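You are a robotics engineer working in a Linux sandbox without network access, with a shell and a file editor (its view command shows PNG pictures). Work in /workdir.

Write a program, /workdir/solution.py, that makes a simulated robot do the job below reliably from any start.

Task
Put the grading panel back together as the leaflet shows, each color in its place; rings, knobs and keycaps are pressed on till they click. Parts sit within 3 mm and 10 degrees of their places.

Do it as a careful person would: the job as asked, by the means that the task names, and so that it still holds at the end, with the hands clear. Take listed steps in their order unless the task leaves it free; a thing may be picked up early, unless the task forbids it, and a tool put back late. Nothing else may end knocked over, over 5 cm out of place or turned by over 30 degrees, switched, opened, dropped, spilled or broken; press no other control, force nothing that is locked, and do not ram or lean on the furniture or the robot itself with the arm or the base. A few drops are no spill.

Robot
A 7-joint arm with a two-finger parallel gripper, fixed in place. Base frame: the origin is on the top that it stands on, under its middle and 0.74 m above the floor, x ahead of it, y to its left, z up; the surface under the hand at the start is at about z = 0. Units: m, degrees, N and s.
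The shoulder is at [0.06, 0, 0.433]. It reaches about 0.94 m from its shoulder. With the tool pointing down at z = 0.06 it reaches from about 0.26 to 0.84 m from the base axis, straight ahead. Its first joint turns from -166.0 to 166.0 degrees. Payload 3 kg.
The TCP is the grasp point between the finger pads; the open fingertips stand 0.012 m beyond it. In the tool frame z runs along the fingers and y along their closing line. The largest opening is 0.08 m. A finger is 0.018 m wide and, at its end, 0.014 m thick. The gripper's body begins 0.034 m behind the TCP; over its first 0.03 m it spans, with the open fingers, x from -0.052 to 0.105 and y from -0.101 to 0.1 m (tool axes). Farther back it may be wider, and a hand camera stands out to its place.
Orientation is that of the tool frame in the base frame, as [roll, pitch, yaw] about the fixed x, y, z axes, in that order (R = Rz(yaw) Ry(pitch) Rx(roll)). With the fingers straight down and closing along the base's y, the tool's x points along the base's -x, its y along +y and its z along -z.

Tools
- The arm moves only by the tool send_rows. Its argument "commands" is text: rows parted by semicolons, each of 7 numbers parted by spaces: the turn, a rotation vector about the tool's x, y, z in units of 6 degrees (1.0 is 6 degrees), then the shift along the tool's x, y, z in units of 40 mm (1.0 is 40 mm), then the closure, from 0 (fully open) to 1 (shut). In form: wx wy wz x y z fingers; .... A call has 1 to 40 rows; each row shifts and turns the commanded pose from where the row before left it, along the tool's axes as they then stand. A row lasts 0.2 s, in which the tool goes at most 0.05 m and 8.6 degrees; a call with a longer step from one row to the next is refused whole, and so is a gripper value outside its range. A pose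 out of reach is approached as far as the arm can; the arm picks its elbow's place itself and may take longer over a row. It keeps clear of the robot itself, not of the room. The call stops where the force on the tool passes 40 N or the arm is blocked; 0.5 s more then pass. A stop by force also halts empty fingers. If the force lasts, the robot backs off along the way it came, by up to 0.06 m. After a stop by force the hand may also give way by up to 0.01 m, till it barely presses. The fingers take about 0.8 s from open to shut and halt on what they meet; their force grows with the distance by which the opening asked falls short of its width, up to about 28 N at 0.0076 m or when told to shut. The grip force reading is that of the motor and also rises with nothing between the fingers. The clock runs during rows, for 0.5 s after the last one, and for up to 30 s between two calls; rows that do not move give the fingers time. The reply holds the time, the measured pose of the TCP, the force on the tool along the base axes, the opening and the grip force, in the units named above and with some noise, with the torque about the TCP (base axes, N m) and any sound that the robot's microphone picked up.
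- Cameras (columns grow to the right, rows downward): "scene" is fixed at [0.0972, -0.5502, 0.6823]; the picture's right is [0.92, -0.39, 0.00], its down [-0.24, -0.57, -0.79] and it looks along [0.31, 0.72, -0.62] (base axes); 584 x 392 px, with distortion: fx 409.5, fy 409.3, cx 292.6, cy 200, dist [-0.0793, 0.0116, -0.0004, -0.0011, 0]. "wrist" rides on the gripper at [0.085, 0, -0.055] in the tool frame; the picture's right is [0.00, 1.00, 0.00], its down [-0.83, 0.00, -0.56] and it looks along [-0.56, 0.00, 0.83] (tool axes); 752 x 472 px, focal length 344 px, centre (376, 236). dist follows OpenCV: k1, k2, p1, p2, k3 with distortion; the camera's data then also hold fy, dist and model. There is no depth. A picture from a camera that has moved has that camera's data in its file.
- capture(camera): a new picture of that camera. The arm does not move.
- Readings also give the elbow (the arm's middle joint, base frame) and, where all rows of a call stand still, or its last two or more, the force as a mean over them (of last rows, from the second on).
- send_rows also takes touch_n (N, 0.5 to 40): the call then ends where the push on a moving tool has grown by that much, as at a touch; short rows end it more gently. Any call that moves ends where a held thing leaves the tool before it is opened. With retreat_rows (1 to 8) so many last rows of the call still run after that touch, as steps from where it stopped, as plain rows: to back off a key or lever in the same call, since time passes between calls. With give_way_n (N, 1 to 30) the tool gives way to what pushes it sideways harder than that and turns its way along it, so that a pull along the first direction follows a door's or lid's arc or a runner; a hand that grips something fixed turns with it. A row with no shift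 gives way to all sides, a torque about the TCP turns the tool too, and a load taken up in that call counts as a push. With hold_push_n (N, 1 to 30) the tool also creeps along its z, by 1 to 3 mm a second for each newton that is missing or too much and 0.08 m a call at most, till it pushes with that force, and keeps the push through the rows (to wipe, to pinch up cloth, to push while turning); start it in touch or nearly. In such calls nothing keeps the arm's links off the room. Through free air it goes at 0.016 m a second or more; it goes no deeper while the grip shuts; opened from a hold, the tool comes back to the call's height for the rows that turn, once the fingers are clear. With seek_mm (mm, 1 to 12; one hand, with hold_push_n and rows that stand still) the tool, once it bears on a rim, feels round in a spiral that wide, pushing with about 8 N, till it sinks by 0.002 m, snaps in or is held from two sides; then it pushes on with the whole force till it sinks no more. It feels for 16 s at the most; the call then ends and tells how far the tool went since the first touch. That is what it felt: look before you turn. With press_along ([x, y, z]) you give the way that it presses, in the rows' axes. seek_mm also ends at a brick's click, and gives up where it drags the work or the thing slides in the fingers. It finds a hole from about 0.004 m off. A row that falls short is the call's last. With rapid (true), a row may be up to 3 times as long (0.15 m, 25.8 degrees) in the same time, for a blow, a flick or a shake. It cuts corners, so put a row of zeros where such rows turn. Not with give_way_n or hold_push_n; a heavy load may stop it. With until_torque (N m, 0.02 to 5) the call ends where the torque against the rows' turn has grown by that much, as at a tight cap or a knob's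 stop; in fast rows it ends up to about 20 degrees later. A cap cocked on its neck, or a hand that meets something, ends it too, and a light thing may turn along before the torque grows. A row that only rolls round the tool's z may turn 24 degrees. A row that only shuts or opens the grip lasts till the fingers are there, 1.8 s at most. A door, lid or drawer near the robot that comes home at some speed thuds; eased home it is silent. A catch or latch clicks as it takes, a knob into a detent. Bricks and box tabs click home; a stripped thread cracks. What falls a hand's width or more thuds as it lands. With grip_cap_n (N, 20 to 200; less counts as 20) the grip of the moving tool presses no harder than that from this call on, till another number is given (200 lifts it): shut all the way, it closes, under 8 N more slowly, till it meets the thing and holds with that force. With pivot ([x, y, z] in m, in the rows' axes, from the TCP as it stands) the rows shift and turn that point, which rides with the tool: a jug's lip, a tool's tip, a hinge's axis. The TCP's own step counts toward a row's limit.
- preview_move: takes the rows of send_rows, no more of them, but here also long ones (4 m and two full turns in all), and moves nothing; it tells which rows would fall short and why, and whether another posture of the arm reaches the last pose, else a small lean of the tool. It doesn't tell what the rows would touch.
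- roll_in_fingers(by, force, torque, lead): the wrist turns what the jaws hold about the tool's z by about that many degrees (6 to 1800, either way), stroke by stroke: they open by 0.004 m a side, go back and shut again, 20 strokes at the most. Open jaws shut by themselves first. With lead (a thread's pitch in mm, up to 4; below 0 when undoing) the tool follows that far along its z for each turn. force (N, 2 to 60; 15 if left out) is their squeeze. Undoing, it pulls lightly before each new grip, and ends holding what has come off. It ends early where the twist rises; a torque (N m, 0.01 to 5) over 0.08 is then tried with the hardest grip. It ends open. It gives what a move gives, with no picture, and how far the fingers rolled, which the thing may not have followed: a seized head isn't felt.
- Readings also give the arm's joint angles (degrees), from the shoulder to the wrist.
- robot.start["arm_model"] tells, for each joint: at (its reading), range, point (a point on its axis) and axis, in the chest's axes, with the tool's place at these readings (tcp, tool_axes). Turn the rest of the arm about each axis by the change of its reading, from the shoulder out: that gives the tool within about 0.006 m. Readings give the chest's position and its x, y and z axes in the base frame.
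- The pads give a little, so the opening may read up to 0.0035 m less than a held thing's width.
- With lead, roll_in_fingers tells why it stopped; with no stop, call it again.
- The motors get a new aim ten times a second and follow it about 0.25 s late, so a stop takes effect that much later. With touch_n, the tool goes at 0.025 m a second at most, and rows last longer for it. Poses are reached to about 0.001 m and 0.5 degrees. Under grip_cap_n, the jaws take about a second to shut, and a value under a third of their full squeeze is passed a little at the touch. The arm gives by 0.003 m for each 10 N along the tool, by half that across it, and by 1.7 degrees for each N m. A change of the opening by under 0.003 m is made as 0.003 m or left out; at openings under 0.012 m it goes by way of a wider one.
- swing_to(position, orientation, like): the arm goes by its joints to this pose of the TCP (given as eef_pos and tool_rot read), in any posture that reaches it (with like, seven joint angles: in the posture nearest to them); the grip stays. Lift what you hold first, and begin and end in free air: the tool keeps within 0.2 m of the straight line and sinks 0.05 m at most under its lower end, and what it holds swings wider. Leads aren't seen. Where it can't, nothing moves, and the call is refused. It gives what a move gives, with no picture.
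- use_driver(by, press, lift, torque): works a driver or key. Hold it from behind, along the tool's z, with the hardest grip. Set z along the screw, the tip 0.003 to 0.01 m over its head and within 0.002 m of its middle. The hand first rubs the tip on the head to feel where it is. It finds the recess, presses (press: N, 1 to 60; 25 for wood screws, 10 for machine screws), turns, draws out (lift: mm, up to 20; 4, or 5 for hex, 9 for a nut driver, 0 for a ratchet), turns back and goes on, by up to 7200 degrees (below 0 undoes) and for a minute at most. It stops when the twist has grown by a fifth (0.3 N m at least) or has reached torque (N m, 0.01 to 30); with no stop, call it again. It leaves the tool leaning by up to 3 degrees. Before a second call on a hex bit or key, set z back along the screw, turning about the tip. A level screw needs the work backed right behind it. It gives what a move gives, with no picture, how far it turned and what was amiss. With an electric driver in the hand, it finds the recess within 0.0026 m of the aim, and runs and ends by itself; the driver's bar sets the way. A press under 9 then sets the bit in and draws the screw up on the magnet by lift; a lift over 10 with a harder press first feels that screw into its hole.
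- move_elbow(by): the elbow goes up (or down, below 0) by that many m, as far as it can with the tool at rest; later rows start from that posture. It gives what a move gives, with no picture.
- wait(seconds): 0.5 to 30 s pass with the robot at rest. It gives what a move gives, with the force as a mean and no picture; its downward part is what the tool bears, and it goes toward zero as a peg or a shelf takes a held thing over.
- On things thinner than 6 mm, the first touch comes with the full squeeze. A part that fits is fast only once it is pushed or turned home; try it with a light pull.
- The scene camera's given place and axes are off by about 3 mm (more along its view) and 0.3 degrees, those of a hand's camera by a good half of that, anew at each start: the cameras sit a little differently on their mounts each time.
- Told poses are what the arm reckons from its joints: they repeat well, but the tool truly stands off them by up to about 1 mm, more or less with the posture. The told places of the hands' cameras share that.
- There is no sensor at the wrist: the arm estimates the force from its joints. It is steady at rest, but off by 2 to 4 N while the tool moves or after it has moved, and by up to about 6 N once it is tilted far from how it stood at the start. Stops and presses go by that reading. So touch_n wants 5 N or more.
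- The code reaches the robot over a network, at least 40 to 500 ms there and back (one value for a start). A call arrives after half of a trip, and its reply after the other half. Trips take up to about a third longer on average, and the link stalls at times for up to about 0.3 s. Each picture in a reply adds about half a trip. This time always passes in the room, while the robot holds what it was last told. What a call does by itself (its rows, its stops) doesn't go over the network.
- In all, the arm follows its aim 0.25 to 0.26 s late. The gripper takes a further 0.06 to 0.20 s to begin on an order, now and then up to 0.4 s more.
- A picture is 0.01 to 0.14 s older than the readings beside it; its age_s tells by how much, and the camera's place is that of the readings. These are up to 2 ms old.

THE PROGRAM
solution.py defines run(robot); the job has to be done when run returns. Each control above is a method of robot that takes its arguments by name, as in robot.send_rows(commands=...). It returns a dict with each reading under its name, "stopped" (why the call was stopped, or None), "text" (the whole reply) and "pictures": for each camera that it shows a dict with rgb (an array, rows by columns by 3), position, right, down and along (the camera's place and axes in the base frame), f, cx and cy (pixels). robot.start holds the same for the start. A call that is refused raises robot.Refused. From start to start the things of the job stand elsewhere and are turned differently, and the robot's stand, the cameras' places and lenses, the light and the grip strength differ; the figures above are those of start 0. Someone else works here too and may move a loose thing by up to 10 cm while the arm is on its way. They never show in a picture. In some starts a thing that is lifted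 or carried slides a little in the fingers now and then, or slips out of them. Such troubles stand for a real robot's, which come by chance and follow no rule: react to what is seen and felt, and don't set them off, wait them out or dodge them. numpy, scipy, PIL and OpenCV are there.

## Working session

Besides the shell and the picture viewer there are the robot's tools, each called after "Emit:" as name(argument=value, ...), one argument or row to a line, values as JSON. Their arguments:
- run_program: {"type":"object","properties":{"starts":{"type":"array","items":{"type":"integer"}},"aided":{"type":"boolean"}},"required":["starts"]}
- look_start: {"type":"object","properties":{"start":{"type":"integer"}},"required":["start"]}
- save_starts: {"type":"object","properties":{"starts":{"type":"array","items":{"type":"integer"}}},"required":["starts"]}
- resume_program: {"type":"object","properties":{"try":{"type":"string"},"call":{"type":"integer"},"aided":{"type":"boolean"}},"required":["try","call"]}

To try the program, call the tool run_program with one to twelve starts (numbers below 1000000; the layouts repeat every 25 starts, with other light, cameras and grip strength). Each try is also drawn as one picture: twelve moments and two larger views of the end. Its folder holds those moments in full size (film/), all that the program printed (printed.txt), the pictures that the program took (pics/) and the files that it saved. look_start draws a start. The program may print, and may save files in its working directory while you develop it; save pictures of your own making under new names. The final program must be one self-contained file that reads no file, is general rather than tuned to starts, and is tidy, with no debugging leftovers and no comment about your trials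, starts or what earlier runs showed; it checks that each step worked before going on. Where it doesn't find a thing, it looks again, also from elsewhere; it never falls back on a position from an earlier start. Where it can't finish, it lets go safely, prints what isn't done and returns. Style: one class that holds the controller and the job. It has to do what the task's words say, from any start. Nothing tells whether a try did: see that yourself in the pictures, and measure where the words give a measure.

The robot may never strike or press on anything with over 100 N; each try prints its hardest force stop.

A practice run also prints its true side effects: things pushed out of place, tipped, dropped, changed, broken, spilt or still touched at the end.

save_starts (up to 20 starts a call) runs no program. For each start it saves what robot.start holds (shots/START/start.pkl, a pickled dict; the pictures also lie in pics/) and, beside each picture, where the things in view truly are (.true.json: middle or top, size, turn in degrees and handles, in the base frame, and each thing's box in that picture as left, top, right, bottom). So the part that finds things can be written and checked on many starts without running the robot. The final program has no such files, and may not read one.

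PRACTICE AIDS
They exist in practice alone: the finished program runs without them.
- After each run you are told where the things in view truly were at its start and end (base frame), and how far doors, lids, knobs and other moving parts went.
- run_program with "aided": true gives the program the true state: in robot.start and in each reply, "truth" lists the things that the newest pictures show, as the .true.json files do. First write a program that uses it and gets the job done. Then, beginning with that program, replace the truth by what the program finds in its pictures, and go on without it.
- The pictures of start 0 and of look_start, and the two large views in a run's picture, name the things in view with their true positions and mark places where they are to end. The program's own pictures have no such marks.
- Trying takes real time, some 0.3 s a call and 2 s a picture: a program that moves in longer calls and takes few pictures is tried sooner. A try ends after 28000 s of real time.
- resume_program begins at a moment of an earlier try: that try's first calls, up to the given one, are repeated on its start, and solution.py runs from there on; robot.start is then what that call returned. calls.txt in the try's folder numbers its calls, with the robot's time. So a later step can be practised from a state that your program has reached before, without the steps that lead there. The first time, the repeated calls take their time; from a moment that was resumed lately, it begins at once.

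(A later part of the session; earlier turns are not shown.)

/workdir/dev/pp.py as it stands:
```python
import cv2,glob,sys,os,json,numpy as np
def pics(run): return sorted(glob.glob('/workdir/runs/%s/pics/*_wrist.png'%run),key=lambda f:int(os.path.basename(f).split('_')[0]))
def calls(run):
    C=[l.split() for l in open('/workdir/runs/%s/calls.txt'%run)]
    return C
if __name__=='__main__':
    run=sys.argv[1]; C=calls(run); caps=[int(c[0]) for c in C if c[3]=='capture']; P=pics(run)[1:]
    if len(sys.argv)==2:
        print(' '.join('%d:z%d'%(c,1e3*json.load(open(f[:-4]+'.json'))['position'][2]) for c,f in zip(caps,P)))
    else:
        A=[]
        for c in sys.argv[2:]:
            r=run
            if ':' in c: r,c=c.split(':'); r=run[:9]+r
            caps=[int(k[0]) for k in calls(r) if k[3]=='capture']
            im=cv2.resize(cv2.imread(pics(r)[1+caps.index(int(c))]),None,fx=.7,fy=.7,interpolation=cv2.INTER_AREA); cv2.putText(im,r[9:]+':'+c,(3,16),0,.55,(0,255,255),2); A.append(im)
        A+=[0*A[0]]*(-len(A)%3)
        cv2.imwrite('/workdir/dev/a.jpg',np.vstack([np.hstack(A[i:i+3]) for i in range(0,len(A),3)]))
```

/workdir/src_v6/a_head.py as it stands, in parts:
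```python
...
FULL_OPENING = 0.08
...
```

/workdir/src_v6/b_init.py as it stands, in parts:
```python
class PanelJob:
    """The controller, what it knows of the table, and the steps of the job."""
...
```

View /workdir/dev/a.jpg

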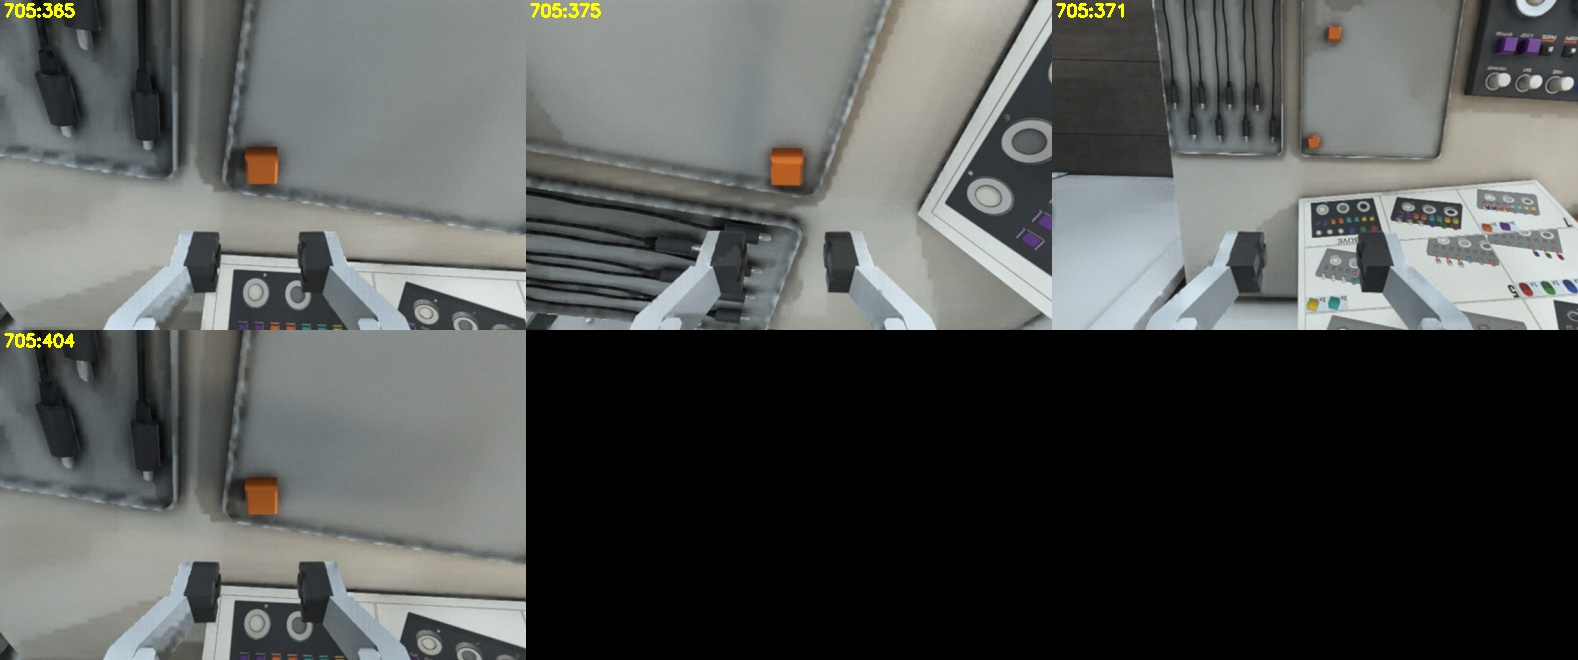

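```bash
cd /workdir && cat src/c_see.py src/d_search.py
```

```text
    # ---------------------------------------------------------------- pictures

    def make_view(self, picture):
        """Wraps a picture of the hand camera together with the tool's pose in it."""
        rgb = np.ascontiguousarray(picture["rgb"], np.uint8)
        told = camera_axes(picture)
        view = Record(rgb=rgb, told_origin=np.array(picture["position"], float), told_axes=told,
                      focal=picture["f"], centre=np.array([picture["cx"], picture["cy"]]) - 0.5,
                      tones=cv2.GaussianBlur(tones(rgb), (0, 0), 0.8),
                      colours=cv2.GaussianBlur(opponents(rgb), (0, 0), 0.8),
                      free=np.ones(rgb.shape[:2], np.float32))
        view.tool_axes = told @ self.mount_axes.T
        view.tool = view.told_origin - view.tool_axes @ self.mount_place
        self.correct(view, self.mount_error)
        for side in (-1, 1):
            self.blank(view, view.free, finger_points(self.state["opening"], side)
                       @ view.tool_axes.T + view.tool)
        self.blank(view, view.free, box_points(PLATE, 0.02))
        return view

    def look(self):
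        return self.make_view(self.robot.capture(camera="wrist")["pictures"]["wrist"])

    @staticmethod
    def correct(view, error):
        """Moves the camera by an error of its mount, given in mm and degrees."""
        view.origin = view.told_origin + view.told_axes @ error[:3] / 1000
        view.axes = view.told_axes @ turn(error[3:], 1.0)

    @staticmethod
    def blank(view, mask, points):
        """Clears the pixels that a convex body covers."""
        points = points[(points - view.origin) @ view.axes[:, 2] > 0.01]
        if len(points):
            hull = cv2.convexHull(np.round(project(view, points)).astype(np.int32))
            cv2.fillConvexPoly(mask, hull, 0)
            cv2.polylines(mask, [hull], True, 0, 3)

    # ---------------------------------------------------------------- the panel

    @staticmethod
    def on_panel(panel, uv, height=PANEL_TOP):
        """Base-frame points of a panel (x, y, z of its foot, yaw), from places on it."""
        uv = np.asarray(uv, float)
        return (panel[:3] + uv[..., :1] * heading(panel[3]) + uv[..., 1:] * heading(panel[3] + 90)
                + height * UP)

    def panel_uv(self, points):
        return ((points - self.panel[:3]) @ turn(UP, self.panel[3]))[..., :2]

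    def seated_part(self, seat, panel=None):
        """The part of a seat as it stands once it is home."""
        panel = self.panel if panel is None else panel
        kind = KINDS[seat.kind]
        return Record(kind=seat.kind, colour=seat.colour, axes=turn(UP, panel[3]),
                      centre=self.on_panel(panel, seat.uv, kind.seated + kind.height / 2))

    @staticmethod
    def mark_pattern(form, u, v):
        """Where a mark has ink, and the surroundings that it is matched in."""
        radius = np.hypot(u, v)
        if form == "circle":
            return abs(radius - 0.0115) < 0.0013, abs(radius - 0.0116) < 0.0027
        if form == "bar":
            return (abs(u) < 0.0093) & (abs(v) < 0.0014), (abs(u) < 0.012) & (abs(v) < 0.0028)
        return (radius < 0.0035) & (radius > (0.0023 if form == "loop" else -1)), radius < 0.005

    def panel_drawing(self, pitch):
        """The panel from above in its present state, with a strip of table round it."""
        half = PANEL_HALF + 0.012
        u, v = np.meshgrid(*[np.arange(-h, h, 0.001) + 0.0005 for h in half])
        image = np.full(u.shape + (3,), 130, np.float32)
        image[(abs(u) < PANEL_HALF[0]) & (abs(v) < PANEL_HALF[1])] = PAINT["panel"]
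        for form, colour, (mu, mv) in MARKS:
            image[self.mark_pattern(form, u - mu, v - mv)[0]] = PAINT[colour]
            if form != "loop" and mv > 0:
                lower = 0.019 if form == "circle" else 0.005
                image[(abs(u - mu) < 0.009) & (abs(v - mv + lower) < 0.002)] = 125
        for seat in sorted(self.seats, key=lambda seat: seat.kind != "ring"):
            radius = np.hypot(u - seat.uv[0], v - seat.uv[1])
            if seat.done:
                image[radius < KINDS[seat.kind].width / 2] = PAINT[seat.colour]
            elif seat.kind != "ring":
                image[radius < (0.018 if seat.kind == "ball" else 0.004)] = (
                    35 if seat.kind == "ball" else 170)
        size = tuple(int(n) for n in np.round(2 * half / pitch))
        return tones(cv2.resize(image, size, interpolation=cv2.INTER_AREA))

    def match_drawing(self, view, middle, span, yaws, pitch):
        """The best (score, panel pose) for each yaw, in a square round middle."""
        drawing = cv2.GaussianBlur(self.panel_drawing(pitch), (0, 0), 0.8)
        image = cv2.GaussianBlur(view.tones, (0, 0), pitch / 0.0025)
        mean = image.mean((0, 1))
        image = (image - mean) * view.free[..., None]
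        ticks = np.arange(-span, span, pitch) + pitch / 2
        grid = np.stack(np.meshgrid(ticks, ticks), -1)
        found = []
        for yaw in yaws:
            frame = np.array([middle[0], middle[1], 0.0, yaw])
            flat = sample(image, project(view, self.on_panel(frame, grid)))
            flat[::2, ::2] += 0.05
            _, score, _, corner = cv2.minMaxLoc(cv2.matchTemplate(flat, drawing, cv2.TM_CCOEFF_NORMED))
            uv = (np.array(corner) + np.array(drawing.shape[1::-1]) / 2) * pitch - span
            found.append((score, np.r_[self.on_panel(frame, uv, 0.0), yaw]))
        return sorted(found, key=lambda item: -item[0])

    def search_panel(self, view):
        """Looks for the panel anywhere in a picture; true if its print was found."""
        middle = on_level(view, view.centre, PANEL_TOP)
        tried = []
        for _, rough in self.match_drawing(view, middle, 0.56, range(0, 360, 5), 0.004):
            if any(abs(wrap(rough[3] - yaw)) < 12 for yaw in tried):
                continue
            tried.append(rough[3])
            _, guess = self.match_drawing(view, rough, 0.19, rough[3] + np.arange(-5, 6), 0.0015)[0]
            if self.track_panel(view, 8, guess):
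                return True
            if len(tried) == 4:
                break
        return False

    def match_marks(self, view, panel, reach):
        """The places of the visible marks on the panel and their pixels."""
        free = view.free.copy()
        for seat in self.seats:
            if seat.done:
                self.blank(view, free, self.body(self.seated_part(seat, panel)))
            elif seat.kind in ("knob", "keycap"):
                half, top = POSTS[seat.kind]
                post = np.vstack([rim(half, PANEL_TOP), rim(half, top)])
                self.blank(view, free, post + self.on_panel(panel, seat.uv, 0.0))
        if self.held:
            self.blank(view, free, self.body(self.carried(view)))
        pitch = 0.0004
        margin = int(reach / pitch)
        places, pixels = [], []
        for form, colour, uv in MARKS:
            half = {"circle": 37, "bar": 31}.get(form, 13) + margin
            ticks = np.arange(-half, half + 1) * pitch
            grid = np.stack(np.meshgrid(ticks, ticks), -1)
            inner = (slice(margin, -margin),) * 2
            lookup = project(view, self.on_panel(panel, grid + uv))
            ink, around = self.mark_pattern(form, *np.moveaxis(grid[inner], -1, 0))
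            mask = around & (sample(free, lookup[inner]) > 0.99)
            if mask.sum() < (0.45 if form == "circle" else 0.6) * around.sum():
                continue
            patch = sample(view.tones, lookup) @ (tones(PAINT[colour]) - tones(PAINT["panel"]))
            pixel = np.linalg.norm(self.on_panel(panel, uv) - view.origin) / view.focal
            pattern = cv2.GaussianBlur(ink.astype(np.float32), (0, 0), max(1.0, pixel / pitch))
            scores = np.nan_to_num(cv2.matchTemplate(
                patch, pattern, cv2.TM_CCOEFF_NORMED, mask=mask.astype(np.float32)), posinf=0.0)
            _, score, _, (i, j) = cv2.minMaxLoc(scores)
            if 0.72 < score <= 1.0 and 0 < min(i, j) and max(i, j) < 2 * margin:
                shift = np.array([i + vertex(*scores[j, i - 1:i + 2]),
                                  j + vertex(*scores[j - 1:j + 2, i])]) - margin
                places.append(uv)
                pixels.append(project(view, self.on_panel(panel, uv + shift * pitch)))
        return np.reshape(places, (-1, 2)), np.reshape(pixels, (-1, 2))

    def track_panel(self, view, needed, guess=None):
        """Refines the panel's pose from its marks; true if enough of them agree."""
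        panel = self.panel if guess is None else guess
        scale = np.array([0.001, 0.001, 0.001, 0.5])
        for reach in (0.006, 0.002):
            places, pixels = self.match_marks(view, panel, reach)
            if len(places) < needed:
                return False

            def misses(step, start=panel, places=places, pixels=pixels):
                pose = start + step * scale
                seen = project(view, self.on_panel(pose, places)) - pixels
                return np.r_[seen.ravel(), (0.02, 0.02, 0.02, 0.3) * step, 300 * pose[2]]

            fit = least_squares(misses, np.zeros(4), loss="soft_l1", f_scale=0.4)
            panel = panel + fit.x * scale
        agreeing = np.linalg.norm(fit.fun[:pixels.size].reshape(-1, 2), axis=1) < 1.5
        if agreeing.sum() < max(needed, 0.6 * len(places)):
            return False
        self.panel = panel
        return True

    def fit_mount(self, sightings):
        """Solves for the small error of the camera's mount from (view, places, pixels) of the marks."""
        scale = np.array([0.001, 0.001, 0.001, 1.0])
        weights = np.array([0, 0, 0.5, 0, 0.3, 0.3, 0.3, 4, 4, 4])

        def misses(x):
            for view, places, pixels in sightings:
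                self.correct(view, x[4:])
                off = (project(view, self.on_panel(x[:4] * scale, places)) - pixels).ravel()
                yield off / (1 + (off / 0.8) ** 2) ** 0.25
            yield weights * x

        fit = least_squares(lambda x: np.concatenate(list(misses(x))), np.r_[self.panel / scale, self.mount_error])
        self.panel, self.mount_error = fit.x[:4] * scale, fit.x[4:]

    # ---------------------------------------------------------------- the parts

    @staticmethod
    def body(part):
        """Points whose convex hull is the part."""
        kind = KINDS[part.kind]
        radius = kind.width / 2
        profile = kind.profile or [(radius * np.sin(a), radius * (1 - np.cos(a)))
                                   for a in np.linspace(0.2, np.pi - 0.2, 9)]
        points = [rim(half, z - kind.height / 2, part.kind == "keycap") for half, z in profile]
        return np.vstack(points) @ part.axes.T + part.centre

    def outline(self, view, part):
        """Points on the edges that a part shows, and the outward normals of their images."""
        kind = KINDS[part.kind]
        loops = []
        if part.kind == "ball":
            sight = part.centre - view.origin
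            share = kind.width / 2 / np.linalg.norm(sight)
            across = unit(np.cross(sight, view.axes[:, 0]))
            frame = np.stack([across, np.cross(unit(sight), across), unit(sight)])
            loops.append(part.centre + rim(np.sqrt(1 - share ** 2), -share) @ frame * kind.width / 2)
        else:
            upright = (view.origin - part.centre) @ part.axes[:, 2] > kind.height
            pale = part.colour in ("white", "silver")
            if not (pale and upright):
                points = self.body(part)
                hull = cv2.convexHull(project(view, points).astype(np.float32), returnPoints=False)
                loops.append(points[hull[:, 0]])
            else:
                loops += [rim(half, z - kind.height / 2) @ part.axes.T + part.centre for half, z in kind.faces]
        points, normals = [], []
        for loop in loops:
            loop = np.vstack([loop, loop[:1]])
            arc = np.r_[0, np.cumsum(np.linalg.norm(np.diff(project(view, loop), axis=0), axis=1))]
            spots = [np.stack([np.interp((np.arange(40) + at) / 40 * arc[-1], arc, coordinate)
                               for coordinate in loop.T], 1) for at in (0.2, 0.5, 0.8)]
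            before, pixels, after = (project(view, spot) for spot in spots)
            normal = unit((after - before)[:, ::-1] * (1, -1))
            points.append(spots[1])
            normals.append(normal * np.sign(np.sum(normal * (pixels - pixels.mean(0)))))
        return np.vstack(points), np.vstack(normals)

    def find_edges(self, view, part, reach):
        """For each visible outline point, the offset and strength of the edge beside it, and how well it fits."""
        points, normals = self.outline(view, part)
        pixels = project(view, points)
        shown = sample(view.free, pixels[None])[0] > 0.99
        if part.kind == "ball":
            foot = part.centre - 0.012 * UP
            shown &= np.linalg.norm(on_level(view, pixels, foot[2]) - foot, axis=1) > 0.016
        steps = np.arange(-2 * reach - 2, 2 * reach + 3) / 2
        lines = pixels[:, None] + steps[:, None] * normals[:, None]
        along = (normals[:, ::-1] * (1, -1))[:, None]
        profiles = sum(sample(view.colours, lines + k * along) for k in (-1, 0, 1)) / 3
        slopes = (profiles[:, 2:] - profiles[:, :-2]) / (profiles[..., :1].mean(1, keepdims=True) + 25)
        coloured = part.colour in HUES.get(part.kind, ())
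        strength = np.linalg.norm(slopes * ((0.3, 1, 1) if coloured else (1, 1, 1)), axis=2)
        peaks = (strength[:, 1:-1] >= strength[:, 2:]) & (strength[:, 1:-1] >= strength[:, :-2])
        merit = peaks * np.minimum(strength[:, 1:-1], 0.08) * np.exp(-0.5 * (steps[2:-2] / reach) ** 2)
        rows, best = np.arange(len(points)), merit.argmax(1) + 1
        offsets = steps[best + 1] + vertex(*(strength[rows, best + k] for k in (-1, 0, 1))) / 2
        found = strength[rows, best] * (merit.max(1) > 0) * shown
        slack = max(0.7, 0.0004 * view.focal / np.linalg.norm(part.centre - view.origin))
        return Record(points=points, normals=normals, offsets=offsets, strength=found, shown=shown,
                      support=np.minimum(found / 0.03, 1) * np.exp(-0.5 * (offsets / slack) ** 2))

    def fit_part(self, views, part, freedoms, reaches=(4, 3, 2, 2)):
        """Fits a part to the edges in one or more pictures.

        A freedom is (shift, turn, spread): what one unit of it does to the part, and by how
        many units it may be off. A last freedom lets blur swell the outline. The result's
        quality is the share of the outline with an edge.
        """
        part = Record(kind=part.kind, colour=part.colour, centre=part.centre, axes=part.axes)
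        shifts, turns, spreads = (np.array(column, float) for column in zip(*freedoms, (NONE, NONE, SWELL)))
        total = np.zeros(len(spreads))
        for reach in reaches:
            columns = []
            for view in views:
                edges = self.find_edges(view, part, reach)
< truncated lines 278-353 >
..., ground = self.shade(view, part)
        hue, saturation, _ = cv2.cvtColor(np.float32(face)[None, None], cv2.COLOR_RGB2HSV)[0, 0]
        part.lightness = face.mean() / max(ground.mean(), 1.0)
        if saturation > 0.33 and part.kind in HUES:
            hues = {**HUES["knob"], **HUES["keycap"]}
            colour = min(hues, key=lambda name: abs(wrap(hues[name] - hue)))
            return colour if colour in HUES[part.kind] else None
        if part.kind == "ball" and (saturation < 0.33 or part.lightness < 0.5):
            return "grey"
        if saturation < 0.33 and part.kind == "ring":
            return "silver"
        return "white" if part.kind == "knob" and part.lightness > 1.05 else None

    @staticmethod
    def colour_guesses(view, floor):
        """Rough places of coloured knobs and keycaps, from patches of their hues."""
        hsv = cv2.cvtColor(cv2.GaussianBlur(view.rgb, (0, 0), 1).astype(np.float32), cv2.COLOR_RGB2HSV)
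        vivid = (hsv[..., 1] > 0.36) & (hsv[..., 2] > 25) & (view.free > 0)
        names = [(kind, colour) for kind in HUES for colour in HUES[kind]]
        nearest = np.argmin([abs(wrap(hsv[..., 0] - HUES[kind][colour])) for kind, colour in names], 0)
        for index, (kind, colour) in enumerate(names):
            mask = cv2.morphologyEx(np.uint8(vivid & (nearest == index)), cv2.MORPH_OPEN, np.ones((3, 3)))
            _, _, stats, middles = cv2.connectedComponentsWithStats(mask)
            for area, pixel in zip(stats[1:, cv2.CC_STAT_AREA], middles[1:]):
                centre = on_level(view, pixel, floor + KINDS[kind].height / 2)
                depth = (centre - view.origin) @ view.axes[:, 2]
                if 0.3 < area / (0.02 * view.focal / depth) ** 2 < 3.0:
                    yield [Record(kind=kind, colour=colour, centre=centre, axes=turn(UP, yaw))
                           for yaw in ((0, 22, 45, 67) if kind == "keycap" else (0,))]

    @staticmethod
    def round_guesses(view, kind, floor):
        """Rough places of balls, rings or white knobs, from the circles that they show."""
        image = cv2.GaussianBlur(view.tones, (0, 0), 0.8)
        slopes = (cv2.Sobel(image, cv2.CV_32F, 1, 0) + 1j * cv2.Sobel(image, cv2.CV_32F, 0, 1)) / 8
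        energy = (abs(slopes) ** 2).sum(2)
        doubled = (slopes ** 2).sum(2) / (energy + 0.007 ** 2) * view.free
        field = np.float32(np.dstack([doubled.real, doubled.imag]))
        busy = cv2.blur(np.float32(energy / (energy + 0.04 ** 2)), (5, 5))
        shape = KINDS[kind]
        radii, height = ([shape.width / 2], shape.height / 2) if kind == "ball" else (
            [half for half, _ in shape.faces], shape.faces[0][1])
        pixels = np.float32(np.stack(np.meshgrid(*[np.arange(0, n, 2) for n in busy.shape[::-1]]), -1))
        centres = on_level(view, pixels, floor + height)
        sight = centres - view.origin
        axes, spokes = np.eye(3)[:2], np.float32(rim(1.0, 0.0, count=20))
        if kind == "ball":
            across = unit(np.cross(sight, UP))
            axes, spokes = [across, np.cross(unit(sight), across)], spokes[spokes[:, 1] < 0.7]
        a, b = (np.float32(project(view, centres + 0.001 * axis) - pixels) * 1000 for axis in axes)
        scores = np.zeros(pixels.shape[:2], np.float32)
        for cos, sin, _ in spokes:
            spoke = a * cos + b * sin
            x, y = np.moveaxis(unit(b * cos - a * sin), -1, 0)
            for radius in radii:
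                value = sample(field, pixels + radius * spoke)
                scores -= (value[..., 0] * (x * x - y * y) + value[..., 1] * 2 * x * y) / len(radii)
            scores -= 0.6 * sample(busy, pixels + (radii[0] + 0.01) * spoke)
        scores *= (np.linalg.norm(sight, axis=2) < 0.7) / len(spokes)
        peaks = (scores == cv2.dilate(scores, np.ones((3, 3)))) & (scores > 0.3)
        colour = {"ball": "grey", "ring": "silver", "knob": "white"}[kind]
        for index in np.argsort(-scores[peaks])[:25]:
            centre = centres[peaks][index] + (shape.height / 2 - height) * UP
            yield [Record(kind=kind, colour=colour, centre=centre, axes=np.eye(3))]

    def detect(self, view):
        """The loose parts in a picture, the surest first."""
        wanted = {(seat.kind, seat.colour) for seat in self.seats if not seat.done}
        guesses = [([part], (8, 5, 3, 2, 2) if np.linalg.norm(part.centre - view.origin) < 0.2 else (3, 2, 2))
                   for part in self.parts if sample(view.free, project(view, part.centre)[None, None]) > 0.99]
        guesses += [(starts, (4, 3, 2, 2)) for starts in self.colour_guesses(view, TRAY_FLOOR)]
        for kind, colours in (("ball", ("black", "grey", "white")), ("ring", ("silver",)), ("knob", ("white",))):
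            if any((kind, colour) in wanted for colour in colours):
                guesses += [(starts, (2, 2, 2)) for starts in self.round_guesses(view, kind, TRAY_FLOOR)]
        fits = []
        for starts, reaches in guesses:
            if self.on_table(starts[0].centre) and np.linalg.norm(starts[0].centre - view.origin) < 0.7:
                fit = max((self.fit_loose(view, start, reaches) for start in starts), key=lambda fit: fit.quality)
                colour = fit.quality > 0.45 and fit.shown > 0.5 and self.name_colour(view, fit)
                if colour == fit.colour or (colour and fit.kind == "ball"):
                    fit.trust = self.trust(view, fit)
                    fits.append(fit)
        found = []
        for fit in sorted(fits, key=lambda fit: -fit.trust):
            if fit.trust > 0.3 and not any(self.overlap(fit, other) for other in found):
                found.append(fit)
        return found

    def detect_ring(self, views, known):
        """A ring other than the known ones, at any height and slant, in the first picture and two more."""
        freedoms = [(0.001 * axis, NONE, 15) for axis in np.eye(3)] + [(NONE, axis, 20) for axis in np.eye(3)[:2]]
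        tips = [np.eye(3)] + [turn(heading(bearing), 25) for bearing in range(0, 360, 60)]
        for floor in (TRAY_RIM, PANEL_TOP + 0.006):
            for [guess] in islice(self.round_guesses(views[0], "ring", floor), 6):
                starts = [Record(kind="ring", colour="silver", centre=guess.centre, axes=axes) for axes in tips]
                fits = [self.fit_part(views[:1], start, freedoms, (6, 4, 3, 2)) for start in starts]
                for rough in sorted(fits, key=lambda fit: -fit.quality)[:2]:
                    seeing = [view for view in views if self.in_sight(view, rough)]
                    if rough.quality > 0.55 and len(seeing) > 2:
                        fit = self.fit_part(seeing, rough, freedoms, (8, 5, 3, 2, 2))
                        if fit.quality > 0.62 and not any(self.same(fit, ring) for ring in known):
                            return fit
        return None

    def ground_lines(self, view, parts):
        """A map of the thin lines that a picture shows round the parts, with the camera's data."""
        free = view.free.copy()
        for part in parts:
            self.blank(view, free, self.body(part))
        lines = abs(cv2.Laplacian(view.tones[..., 0], cv2.CV_32F, ksize=3)) / 4 * cv2.erode(free, np.ones((3, 3)))
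        return Record(lines=lines, origin=view.origin, axes=view.axes, centre=view.centre, focal=view.focal)

    @staticmethod
    def overlap(part, other, margin=0.0):
        room = 0.4 * (KINDS[part.kind].width + KINDS[other.kind].width) + margin
        return np.linalg.norm((part.centre - other.centre)[:2]) < room

    def in_sight(self, view, part):
        """Whether a picture would show all of a part, from near enough."""
        sight = part.centre - view.origin
        border = project(view, part.centre + 1.2 * (self.body(part) - part.centre))
        return (np.linalg.norm(sight) < 0.65 and unit(sight)[2] < -0.55
                and sample(view.free, border[None]).min() > 0.99)

    def on_table(self, point):
        """Whether a loose part could rest on the table at this point."""
        if polar(point)[0] > 1.0 or (np.all(point[:2] > np.add(PLATE[0][:2], 0.02))
                                     and np.all(point[:2] < np.subtract(PLATE[1][:2], 0.02))):
            return False
        return self.panel is None or np.any(abs(self.panel_uv(point)) > PANEL_HALF)

    # ---------------------------------------------------------------- looking round

    def scan(self, around):
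        """Yields pictures from high up that cover the table, beginning near a point.

        Each scan takes them from other places than the one before.
        """
        offset = wrap(11.0 * self.scans, 25)
        self.scans += 1
        targets = [(SHOULDER + distance * heading(bearing + offset))[:2]
                   for distance, step in ((0.22, 30), (0.52, 25), (0.72, 25)) for bearing in range(-75, 76, step)]
        last = around[:2]
        while targets:
            ways = np.linalg.norm(targets - around[:2], axis=1) + 0.4 * np.linalg.norm(targets - last, axis=1)
            last = targets.pop(ways.argmin())
            self.swing(lookout(last))
            if not self.held and self.closure < 1:
                self.set_opening(0.0)
            yield self.look()

    def search_table(self, around):
        if not any(self.search_panel(view) for _ in range(2) for view in self.scan(around)):
            raise RuntimeError("the panel was not found")

    def panel_views(self, twists):
        """Yields pictures from over the panel, from several sides, in which its pose was found."""
        self.swing(lookout(self.panel))
        for twist in twists:
            yaw = polar(self.panel)[1] + twist
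            pose = in_open(tool_pose(np.r_[self.panel[:2], 0.19] + 0.02 * heading(yaw), yaw, 12))
            if self.in_reach(self.route(pose)):
                self.travel(pose)
                view = self.look()
                if self.track_panel(view, 6) or self.search_panel(view):
                    yield view

    def refind_panel(self):
        if not any(self.panel_views((180, 260, 100, 340))):
            self.search_table(self.panel)

    def calibrate(self):
        """Finds how the camera sits on the hand, from pictures of the panel from four sides."""
        sightings = [(view, *self.match_marks(view, self.panel, 0.002))
                     for view in self.panel_views((100, 180, 260, 340))]
        if len(sightings) < 2:
            raise RuntimeError("the panel was not seen well enough")
        self.fit_mount(sightings)
        for view, _, _ in sightings:
            self.note(view)

    def note(self, view):
        """Brings the list of loose parts up to date with a picture."""
        found, unseen, fits = [], self.parts, self.detect(view)
        ground = self.ground_lines(view, fits)
        for fit in fits:
            fit.ground, fit.origin, fit.range = ground, view.origin, np.linalg.norm(fit.centre - view.origin)
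            part = next((part for part in unseen if self.same(part, fit)), None) or self.new_part()
            unseen = [other for other in unseen if other is not part]
            if fit.range < 1.3 * part.range:
                vars(part).update(vars(fit))
            part.sightings = [fit] + [sighting for sighting in part.sightings[:5]
                                      if np.linalg.norm(sighting.origin - view.origin) > 0.04]
            part.sure = part.sure or self.confirmed(part)
            found.append(part)
        self.parts = found + [part for part in unseen if not self.in_sight(view, part)]
        self.name_balls()

    def name_balls(self):
        """Deals the colours of the empty wells out to the known balls by their lightness."""
        balls = [part for part in self.parts if part.kind == "ball" and part.sure]
        colours = [seat.colour for seat in self.steps[0] if not seat.done]
        seen = [np.median([sighting.lightness for sighting in ball.sightings]) for ball in balls]
        misfits = np.log(np.divide.outer(seen, [LIGHTNESS[colour] for colour in colours])) ** 2
        dealt = dict(zip(*linear_sum_assignment(misfits)))
        for index, ball in enumerate(balls):
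            ball.colour = colours[dealt[index]] if index in dealt else "spare"

    @staticmethod
    def new_part(**known):
        return Record(**{"range": np.inf, "sure": False, "stray": False, "sightings": [], "failed_grips": [], **known})

    @staticmethod
    def same(part, other):
        return (part.kind == other.kind and (part.kind == "ball" or part.colour == other.colour)
                and np.linalg.norm((part.centre - other.centre)[:2]) < 0.01)

    @staticmethod
    def confirmed(part):
        """Whether good sightings from well apart put a part on the table, unlike a print on the leaflet."""
        normal, moment = 1e-6 * np.eye(3), np.zeros(3)
        for sighting in part.sightings:
            if sighting.trust > 0.4:
                ray = unit(sighting.centre - sighting.origin)
                weight = (np.eye(3) - np.outer(ray, ray)) / (0.0004 + 0.0015 * sighting.range) ** 2
                normal += weight
                moment += weight @ (sighting.centre - part.centre)
        rise, doubt = np.linalg.solve(normal, moment)[2], np.sqrt(np.linalg.inv(normal)[2, 2])
        return doubt < 0.005 and -0.012 < rise < 0.008

    def sure_parts(self, seat):
        """The confirmed loose parts that belong on a seat."""
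        return [part for part in self.parts if part.sure and self.belongs(part, seat)]

    @staticmethod
    def belongs(part, seat):
        return (part.kind, part.colour) == (seat.kind, seat.colour)

    def missing(self, seats):
        """Those of the seats for which too few parts are known."""
        return [seat for seat in seats
                if len(self.sure_parts(seat)) < sum(self.belongs(other, seat) for other in seats)]

    def survey(self, seats, around):
        """Looks over the table till a part for each of these seats is known."""
        views = self.scan(around)
        while self.missing(seats) and (view := next(views, None)):
            self.note(view)

    def find_stray(self):
        """Looks for a ring that has gone missing; returns it if it lies tipped or up on something."""
        seats = [seat for seat in self.steps[1] if not seat.done]
        known = self.sure_parts(seats[0]) + [self.seated_part(seat) for seat in self.steps[1] if seat.done]
        recent = []
        for view in self.scan(self.last_place) if self.missing(seats) else ():
            self.note(view)
            recent = [view] + recent[:7]
            ring = self.detect_ring(recent, known)
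            if ring and ring.axes[2, 2] > np.cos(np.radians(6)) and ring.centre[2] < 0.015:
                break
            if ring:
                self.parts = [part for part in self.parts if not self.overlap(part, ring, -0.02)]
                return self.new_part(**vars(ring), stray=True, failed_grips=self.stray_grips)
        return None
```

```bash
cd /workdir && cat dev/x_log.py dev/rp.py dev/lg.sh dev/build.py && python3 dev/build.py dev/x_log.py && python3 dev/pp.py 027_start705 17 21 23 25 27 29
```

```text
import json as _json, time as _time, pickle as _pickle, traceback as _tb
_log=open('log.txt','w')
def _L(*a): print(*a,file=_log); _log.flush()
import builtins as _b
def print(*a,**k):
    if 'file' in k: _b.print(*a,**k)
    else:
        _b.print('PRINT',*a,file=_log); _log.flush()
        if str(a[0]).startswith(('Not done','Stopped','calls')): _b.print(*a)
def _r(x,n=1): return [round(float(v),n) for v in np.ravel(x)]
_KNOWN=('stopped','text','t','eef_pos','tool_rot','wrist_force','wrist_torque','opening','grip_force','joint angles','elbow',"joints allow a turn about the tool's z of",'chest position','chest axes','truth','pictures','mean force','stops so far')
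class _Proxy:
    def __init__(s,r): s.r=r; s.start=r.start; s.Refused=r.Refused; s.n=0; s.truth=None; s.pics=0; s.known={}
    def __getattr__(s,name):
        def call(**k):
            s.n+=1
            try: r=getattr(s.r,name)(**k)
            except s.Refused as e: _L(s.n,name,'REFUSED',e); raise
            o={a:(b if not isinstance(b,list) else _r(b,2)) for a,b in k.items() if a!='commands'}
            if name=='capture':
                s.truth=r.get('truth'); _L(s.n,'capture')
                T=s.truth or []
                if isinstance(T,dict): T=T.get('things',[])
                for t in T:
                    old=s.known.setdefault(t['name'],[])
                    if all(np.linalg.norm(np.array(t['centre'])-o)>.004 for o in old):
                        old.append(np.array(t['centre']))
                        if s.n>35 and (t['centre'][2]<.026 or t.get('tilt',0)>8): _L('   TRUTH new',t['name'],t['centre'],t.get('yaw'),t.get('tilt'))
            elif name=='preview_move': _L(s.n,'preview',len(k['commands'].split(';')),'ok' if 'fall short' not in r['text'] else r['text'][:260].replace('\n',' '))
            else: _L(s.n,name,len(k.get('commands','').split(';')),o,'t',r['t'],_r(np.array(r['eef_pos'])*1e3),r['tool_rot'],'F',r['wrist_force'],'op',r['opening'],r['grip_force'],'J',[int(j) for j in r['joint angles']],(r['stopped'] or '')[:110],{a:b for a,b in r.items() if a not in _KNOWN and not a.startswith('stopped')} or '')
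            return r
        return call
def _wrap(name,before=None,after=None):
    f=getattr(PanelJob,name)
    def g(self,*a,**k):
        if before: before(self,*a,**k)
        r=f(self,*a,**k)
        if after: after(self,r,*a,**k)
        return r
    setattr(PanelJob,name,g)
def _P(p): return 'pose %s yaw %.0f twist %.0f lean %.0f'%(_r(p.position*1e3),p.yaw,p.twist,p.lean)
def _near(J,c):
    T=J.robot.truth or []
    if isinstance(T,dict): T=T.get('things',[])
    T=[t for t in T if np.linalg.norm(np.array(t['centre'])-c)<.025]
    return [(t['name'],t['centre'],t.get('yaw'),t.get('tilt')) for t in T]
_wrap('fill',lambda J,s:_L('=== FILL',s.kind,s.colour,s.uv,_r(J.seated_part(s).centre*1e3)))
_wrap('pick_up',lambda J,p,g:_L('-- pick',p.kind,p.colour,_r(p.centre*1e3),_P(g),'rough %.0f cost %.1f'%(J.roughness(p,g.yaw)*1e3,g.cost)),lambda J,r,p,g:_L('   held',_r(J.held.centre*1e3,2),'hover',_r(p.centre*1e3),'q %.2f'%getattr(p,'quality',-1),'close',_r(J.free_spots[-1].centre*1e3),'q %.2f'%getattr(J.free_spots[-1],'quality',-1),'L',_r([s.lightness for s in p.sightings],2)))
_wrap('put_on',lambda J,s,g,*a:_L('-- put',_P(g)),lambda J,r,s,g,*a:_L('   done',s.done))
_wrap('set_down',lambda J:_L('-- set_down'))
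_wrap('recover',lambda J:_L('!! recover',_tb.format_exc().strip().splitlines()[-1]))
_wrap('refind_panel',lambda J:_L('!! refind panel'))
_wrap('holds_fast',lambda J:_L('!! pull test'))
_wrap('track_panel',None,lambda J,r,*a,**k:_L('   panel',r,None if J.panel is None else _r(J.panel*[1e3,1e3,1e3,1],2)))
_wrap('note',None,lambda J,r,v:_L('   note',len(J.parts),'sure',sum(p.sure for p in J.parts),'missing',[(s.colour,s.kind) for s in J.missing([s for s in J.seats if not s.done])][:5]))
_wrap('calibrate',None,lambda J,r:_L('   mount',_r(J.mount_error,2)))
_states=[]
def _lean(p): return dict(vars(p),failed_grips=[],ground=None,sightings=[Record(**dict(vars(s),ground=None)) for s in p.sightings])
def _after_look(J,v):
    J.robot.pics+=1
    _states.append(dict(call=J.robot.n,state={a:b for a,b in J.state.items() if a not in('pictures','text','truth')},panel=J.panel,err=J.mount_error,held=J.held and dict(vars(J.held),sightings=[],grip=None),done=[s.done for s in J.seats],parts=[_lean(p) for p in J.parts],truth=J.robot.truth))
_wrap('look',None,_after_look)
def _inhand(J,v):
    if J.held:
        c=J.carried(v); T=[t for t in _near(J,c.centre) if J.held.kind in t[0]]
        if T: _L('   inhand',T[0][0],_r(np.array(T[0][1])*1e3-c.centre*1e3,0),'tilt',T[0][3])
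_wrap('look',None,_inhand)
def _end(J,r):
    if J.panel is not None: J.swing(lookout(J.panel)); J.look()
_wrap('finish',None,_end)
_run=run
def run(robot):
    t=_time.time(); p=_Proxy(robot)
    try: _run(p)
    except Exception: _L(_tb.format_exc()); raise
    finally:
        _pickle.dump(_states,open('states.pkl','wb')); print('calls',p.n,'pics',p.pics,'real %.0f s'%(_time.time()-t))
import sys; sys.path.insert(0,'/workdir/dev')
from off import *
def states(run): return pickle.load(open(f'/workdir/runs/{run}/states.pkl','rb'))
def picfile(run,call):
    F=sorted(glob.glob('/workdir/runs/%s/pics/*_wrist.png'%run),key=lambda f:int(os.path.basename(f).split('_')[0]))
    if call==0: return F[0]
    S=_S.setdefault(run,None) or states(run); _S[run]=S
    return F[1+[x['call'] for x in S].index(call)]
_S={}
def restore(run,call):
    S=_S.setdefault(run,None) or states(run); _S[run]=S
    s=[x for x in S if x['call']==call][0]
    st=dict(S[0]['state']); J=job(0)
    p0=loadpic(picfile(run,0)); 
    J.state=s['state']; J.aim=J.measured(); J.panel=s['panel']; J.mount_error=s['err']
    pic=loadpic(picfile(run,call))
    A=camera_axes(p0); R0=np.diag([-1.,1,-1])
    J.mount_axes=J.aim.axes.T@camera_axes(pic); J.mount_place=J.aim.axes.T@(pic['position']-J.aim.position)
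    J.held=s['held'] and Record(**s['held'])
    for seat,d in zip(J.seats,s['done']): seat.done=d
    J.parts=[Record(**p) for p in s['parts']]
    return J,J.make_view(pic),s

def sheet(items,out='/workdir/dev/a.jpg',cols=2,s=.85):
    ims=[]
    for im,label in items:
        im=cv2.resize(np.ascontiguousarray(im[...,::-1]),None,fx=s,fy=s,interpolation=cv2.INTER_AREA if s<1 else cv2.INTER_CUBIC); cv2.putText(im,str(label),(3,14),0,.45,(0,255,255),1); ims.append(im)
    ims+=[0*ims[0]]*(-len(ims)%cols)
    cv2.imwrite(out,np.vstack([np.hstack(ims[i:i+cols]) for i in range(0,len(ims),cols)]))
#!/bin/bash
# lg.sh run pattern before after
grep -n -v -E "^[0-9]+ (preview .* ok|capture)" $1/log.txt | grep -m${5:-1} -B$3 -A$4 -E "$2" | cut -c1-${W:-215}
import sys,glob
src=''.join(open(f).read() for f in sorted(glob.glob('/workdir/src/?_*.py')))
for extra in sys.argv[1:]: src+='\n'+open(extra).read()
compile(src,'s','exec')
open('/workdir/solution.py','w').write(src)
print(len(src.splitlines()),'lines')
1457 lines
```

View /workdir/dev/a.jpg

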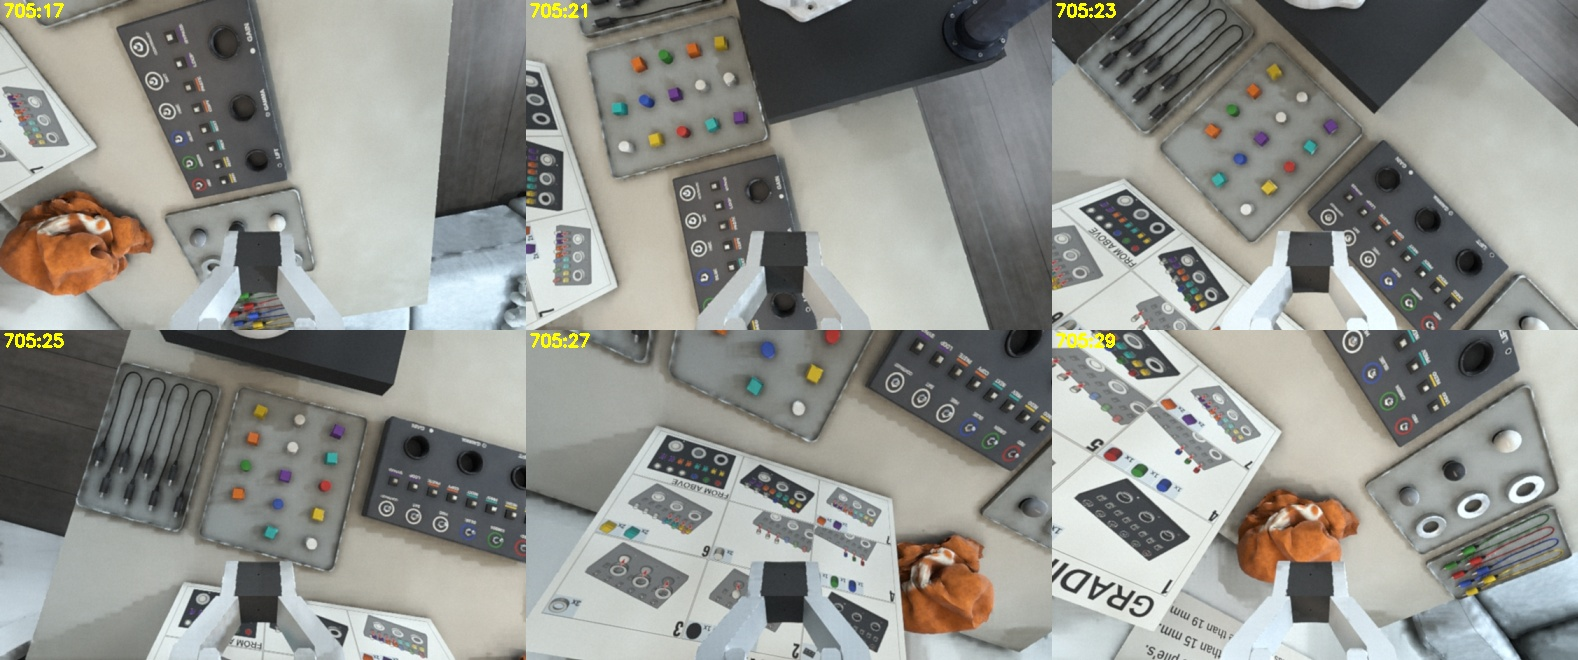

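Emit:
run_program(
  starts=[705],
)

```text
start 705: the program ran to its end; ended at 583 s after 404 calls; force stops 0; side effects: none; picture: runs/028_start705/film.png
truly, at the start (base frame, m): grading panel middle [0.242, 0.397, 0.019], turned -92.0 degrees; black trackball middle [0.285, 0.638, 0.022], turned 89.0 degrees; grey trackball middle [0.37, 0.637, 0.022], turned 89.0 degrees; white trackball middle [0.2, 0.64, 0.022], turned 89.0 degrees; trackball ring middle [0.2, 0.763, 0.011], turned 74.0 degrees; trackball ring middle [0.287, 0.738, 0.011], turned 89.0 degrees; trackball ring middle [0.372, 0.737, 0.011], turned 89.0 degrees; red knob middle [0.295, 0.175, 0.014], turned 90.0 degrees; green knob middle [0.295, 0.035, 0.014], turned 90.0 degrees; blue knob middle [0.345, 0.105, 0.014], turned 90.0 degrees; white knob middle [0.195, 0.105, 0.014], turned 90.0 degrees; white knob middle [0.245, 0.105, 0.014], turned 90.0 degrees; white knob middle [0.395, 0.175, 0.014], turned 90.0 degrees; yellow keycap middle [0.195, 0.035, 0.012], turned -99.0 degrees; yellow keycap middle [0.345, 0.175, 0.012], turned -90.0 degrees; teal keycap middle [0.245, 0.175, 0.012], turned -81.0 degrees
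truly, at the end (base frame, m): grading panel middle [0.243, 0.396, 0.019], turned -92.0 degrees; black trackball middle [0.2, 0.49, 0.029], turned 89.0 degrees; grey trackball middle [0.197, 0.398, 0.029], turned 104.0 degrees; white trackball middle [0.194, 0.306, 0.029], turned 104.0 degrees; trackball ring middle [0.197, 0.398, 0.033], turned -77.0 degrees; trackball ring middle [0.194, 0.306, 0.033], turned 179.0 degrees; trackball ring middle [0.2, 0.49, 0.033], turned -77.0 degrees; red knob middle [0.315, 0.509, 0.038], turned 121.0 degrees; green knob middle [0.313, 0.463, 0.038], turned 135.0 degrees; blue knob middle [0.312, 0.417, 0.038], turned 134.0 degrees; white knob middle [0.31, 0.371, 0.038], turned 135.0 degrees; white knob middle [0.309, 0.325, 0.038], turned 105.0 degrees; white knob middle [0.307, 0.279, 0.038], turned 106.0 degrees; yellow keycap middle [0.268, 0.511, 0.037], turned -92.0 degrees; yellow keycap middle [0.267, 0.478, 0.037], turned -2.0 degrees; teal keycap middle [0.266, 0.445, 0.037], turned -2.0 degrees
calls 404 pics 81 real 473 s
```

```bash
cd /workdir && grep -n -E "FILL|PRINT|pick|!!" runs/028_start705/log.txt | cut -c1-200 | tail -42; python3 dev/pp.py 027_start705 312 329 348 355 365
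```

```text
62:=== FILL ball black (-0.092, -0.047) [200.1, 489.5, 29.1]
65:-- pick ball black [286.7, 636.1, 21.0] pose [286.7, 636.1, 28.5] yaw 255 twist 185 lean 0 rough 0 cost 0.0
85:=== FILL ball grey (0.0, -0.047) [198.0, 397.6, 28.9]
88:-- pick ball grey [371.8, 635.9, 21.0] pose [371.8, 635.9, 28.5] yaw 240 twist 176 lean 0 rough 0 cost 0.0
108:=== FILL ball white (0.092, -0.047) [195.7, 305.8, 29.2]
111:-- pick ball white [201.8, 638.7, 21.0] pose [201.8, 638.7, 28.5] yaw 255 twist 178 lean 0 rough 0 cost 0.0
131:=== FILL ring silver (0.092, -0.047) [195.1, 305.6, 33.5]
135:-- pick ring silver [288.8, 737.2, 11.0] pose [289.3, 736.8, 22.6] yaw 150 twist 80 lean 12 rough 16 cost 1.8
156:=== FILL ring silver (0.0, -0.047) [197.3, 397.4, 33.6]
160:-- pick ring silver [202.2, 761.9, 11.0] pose [201.8, 761.4, 22.6] yaw 405 twist 324 lean 12 rough 45 cost 2.8
181:=== FILL ring silver (-0.092, -0.047) [200.2, 489.5, 33.6]
185:-- pick ring silver [374.2, 735.9, 11.0] pose [373.9, 735.3, 22.6] yaw 420 twist 353 lean 12 rough 39 cost 2.6
207:=== FILL knob blue (-0.02295, 0.06705) [312.9, 417.8, 38.3]
210:-- pick knob blue [345.2, 104.1, 13.5] pose [345.2, 104.1, 21.0] yaw 195 twist 175 lean 0 rough 22 cost 0.0
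231:=== FILL knob green (-0.06885000000000001, 0.06705) [314.2, 463.2, 38.4]
235:-- pick knob green [296.1, 34.7, 13.5] pose [296.7, 34.9, 22.6] yaw 195 twist 186 lean 12 rough 22 cost 1.2
256:=== FILL knob red (-0.11475, 0.06705) [315.5, 509.3, 38.4]
259:-- pick knob red [295.9, 174.3, 13.5] pose [295.9, 174.3, 21.0] yaw 210 twist 174 lean 0 rough 18 cost 0.0
279:=== FILL knob white (0.11475, 0.06705) [309.7, 279.7, 38.2]
282:-- pick knob white [394.6, 173.4, 13.5] pose [394.6, 173.4, 21.0] yaw 210 twist 183 lean 0 rough 17 cost 0.0
302:=== FILL knob white (0.06885000000000001, 0.06705) [310.0, 325.4, 38.6]
306:-- pick knob white [245.8, 104.7, 13.5] pose [246.3, 105.0, 22.6] yaw 210 twist 180 lean 12 rough 19 cost 2.6
329:=== FILL knob white (0.02295, 0.06705) [311.5, 371.3, 38.6]
333:-- pick knob white [196.1, 104.3, 13.5] pose [197.5, 104.6, 23.8] yaw 195 twist 166 lean 28 rough 24 cost 4.5
354:=== FILL keycap teal (-0.01648, 0.0201) [265.8, 412.0, 36.9]
357:-- pick keycap teal [396.0, 104.8, 11.5] pose [396.0, 104.8, 19.0] yaw 172 twist 154 lean 0 rough 20 cost 0.1
378:=== FILL keycap teal (-0.049440000000000005, 0.0201) [266.6, 444.8, 37.0]
382:-- pick keycap teal [246.0, 174.2, 11.5] pose [246.7, 174.3, 20.6] yaw 189 twist 151 lean 12 rough 18 cost 1.7
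404:=== FILL keycap yellow (-0.0824, 0.0201) [267.7, 477.6, 37.0]
407:-- pick keycap yellow [345.8, 174.4, 11.5] pose [345.8, 174.4, 19.0] yaw 180 twist 149 lean 0 rough 20 cost 0.2
427:=== FILL keycap yellow (-0.11536000000000002, 0.0201) [268.9, 510.4, 36.9]
431:-- pick keycap yellow [196.2, 34.6, 11.5] pose [198.3, 34.2, 21.9] yaw 171 twist 168 lean 44 rough 21 cost 5.3
452:-- pick keycap yellow [296.0, 174.6, 11.0] pose [296.0, 174.6, 18.5] yaw 216 twist 180 lean 0 rough 0 cost 0.0
473:=== FILL keycap purple (0.11536000000000002, 0.0201) [262.5, 279.7, 37.0]
476:-- pick keycap purple [296.0, 104.8, 11.5] pose [296.0, 104.8, 19.0] yaw 180 twist 156 lean 0 rough 21 cost 2.2
496:=== FILL keycap purple (0.0824, 0.0201) [262.4, 312.8, 36.8]
500:-- pick keycap purple [196.3, 174.5, 11.5] pose [197.7, 174.3, 21.8] yaw 171 twist 136 lean 28 rough 25 cost 5.1
520:=== FILL keycap orange (0.049440000000000005, 0.0201) [263.9, 345.4, 36.8]
523:-- pick keycap orange [345.9, 35.2, 11.5] pose [345.9, 35.2, 19.0] yaw 189 twist 182 lean 0 rough 19 cost 0.0
543:=== FILL keycap orange (0.01648, 0.0201) [264.5, 378.4, 36.9]
547:-- pick keycap orange [246.3, 35.0, 11.5] pose [247.3, 35.0, 21.4] yaw 179 twist 172 lean 20 rough 22 cost 2.0
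572:PRINT calls 404 pics 81 real 473 s
```

View /workdir/dev/a.jpg

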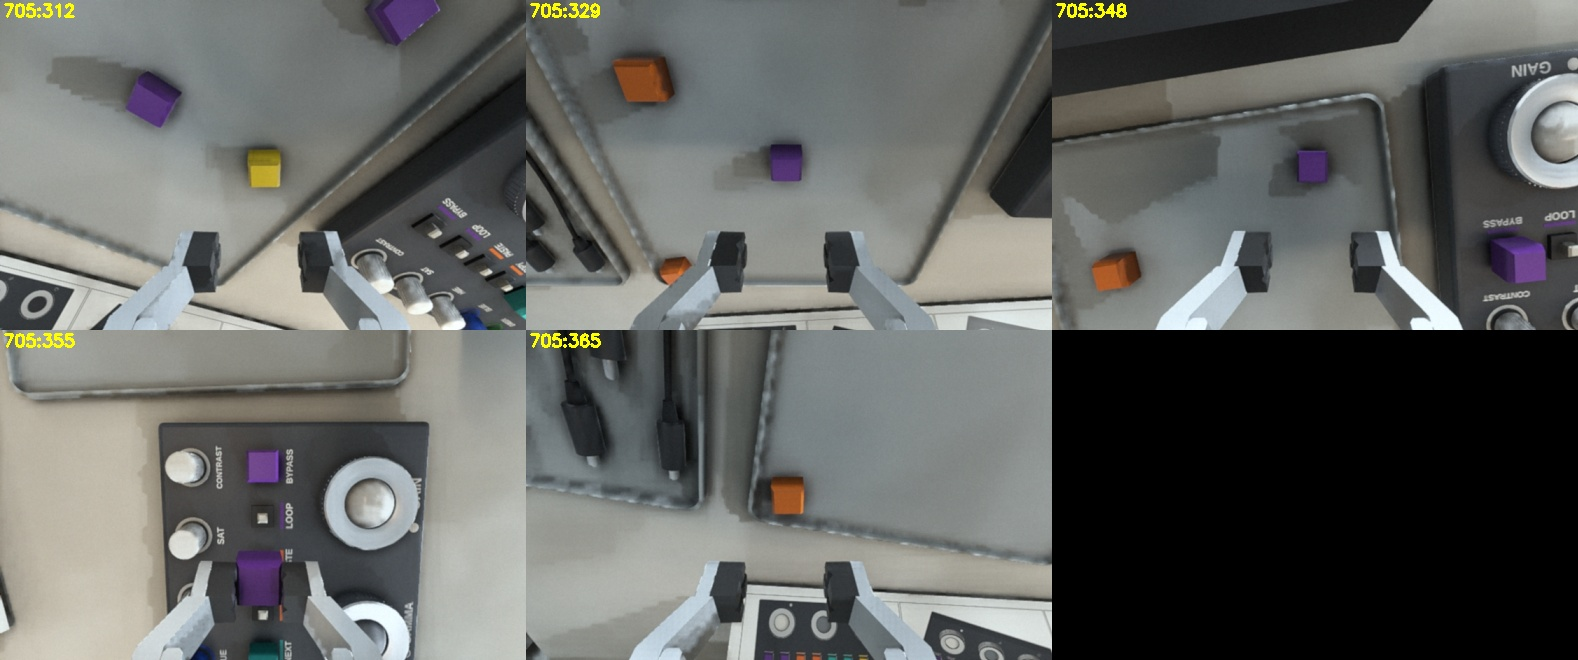

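```bash
cd /workdir && cat > dev/x_res.py <<'EOF'
_init0=PanelJob.__init__
def _init1(self,robot):
    _init0(self,robot)
    for s in self.seats: s.done = s.colour!='orange'
    self.closure=1-self.state['opening']/FULL_OPENING
PanelJob.__init__=_init1
PATIENCE=700
EOF
python3 dev/build.py dev/x_res.py dev/x_log.py
```

```text
1465 lines
```

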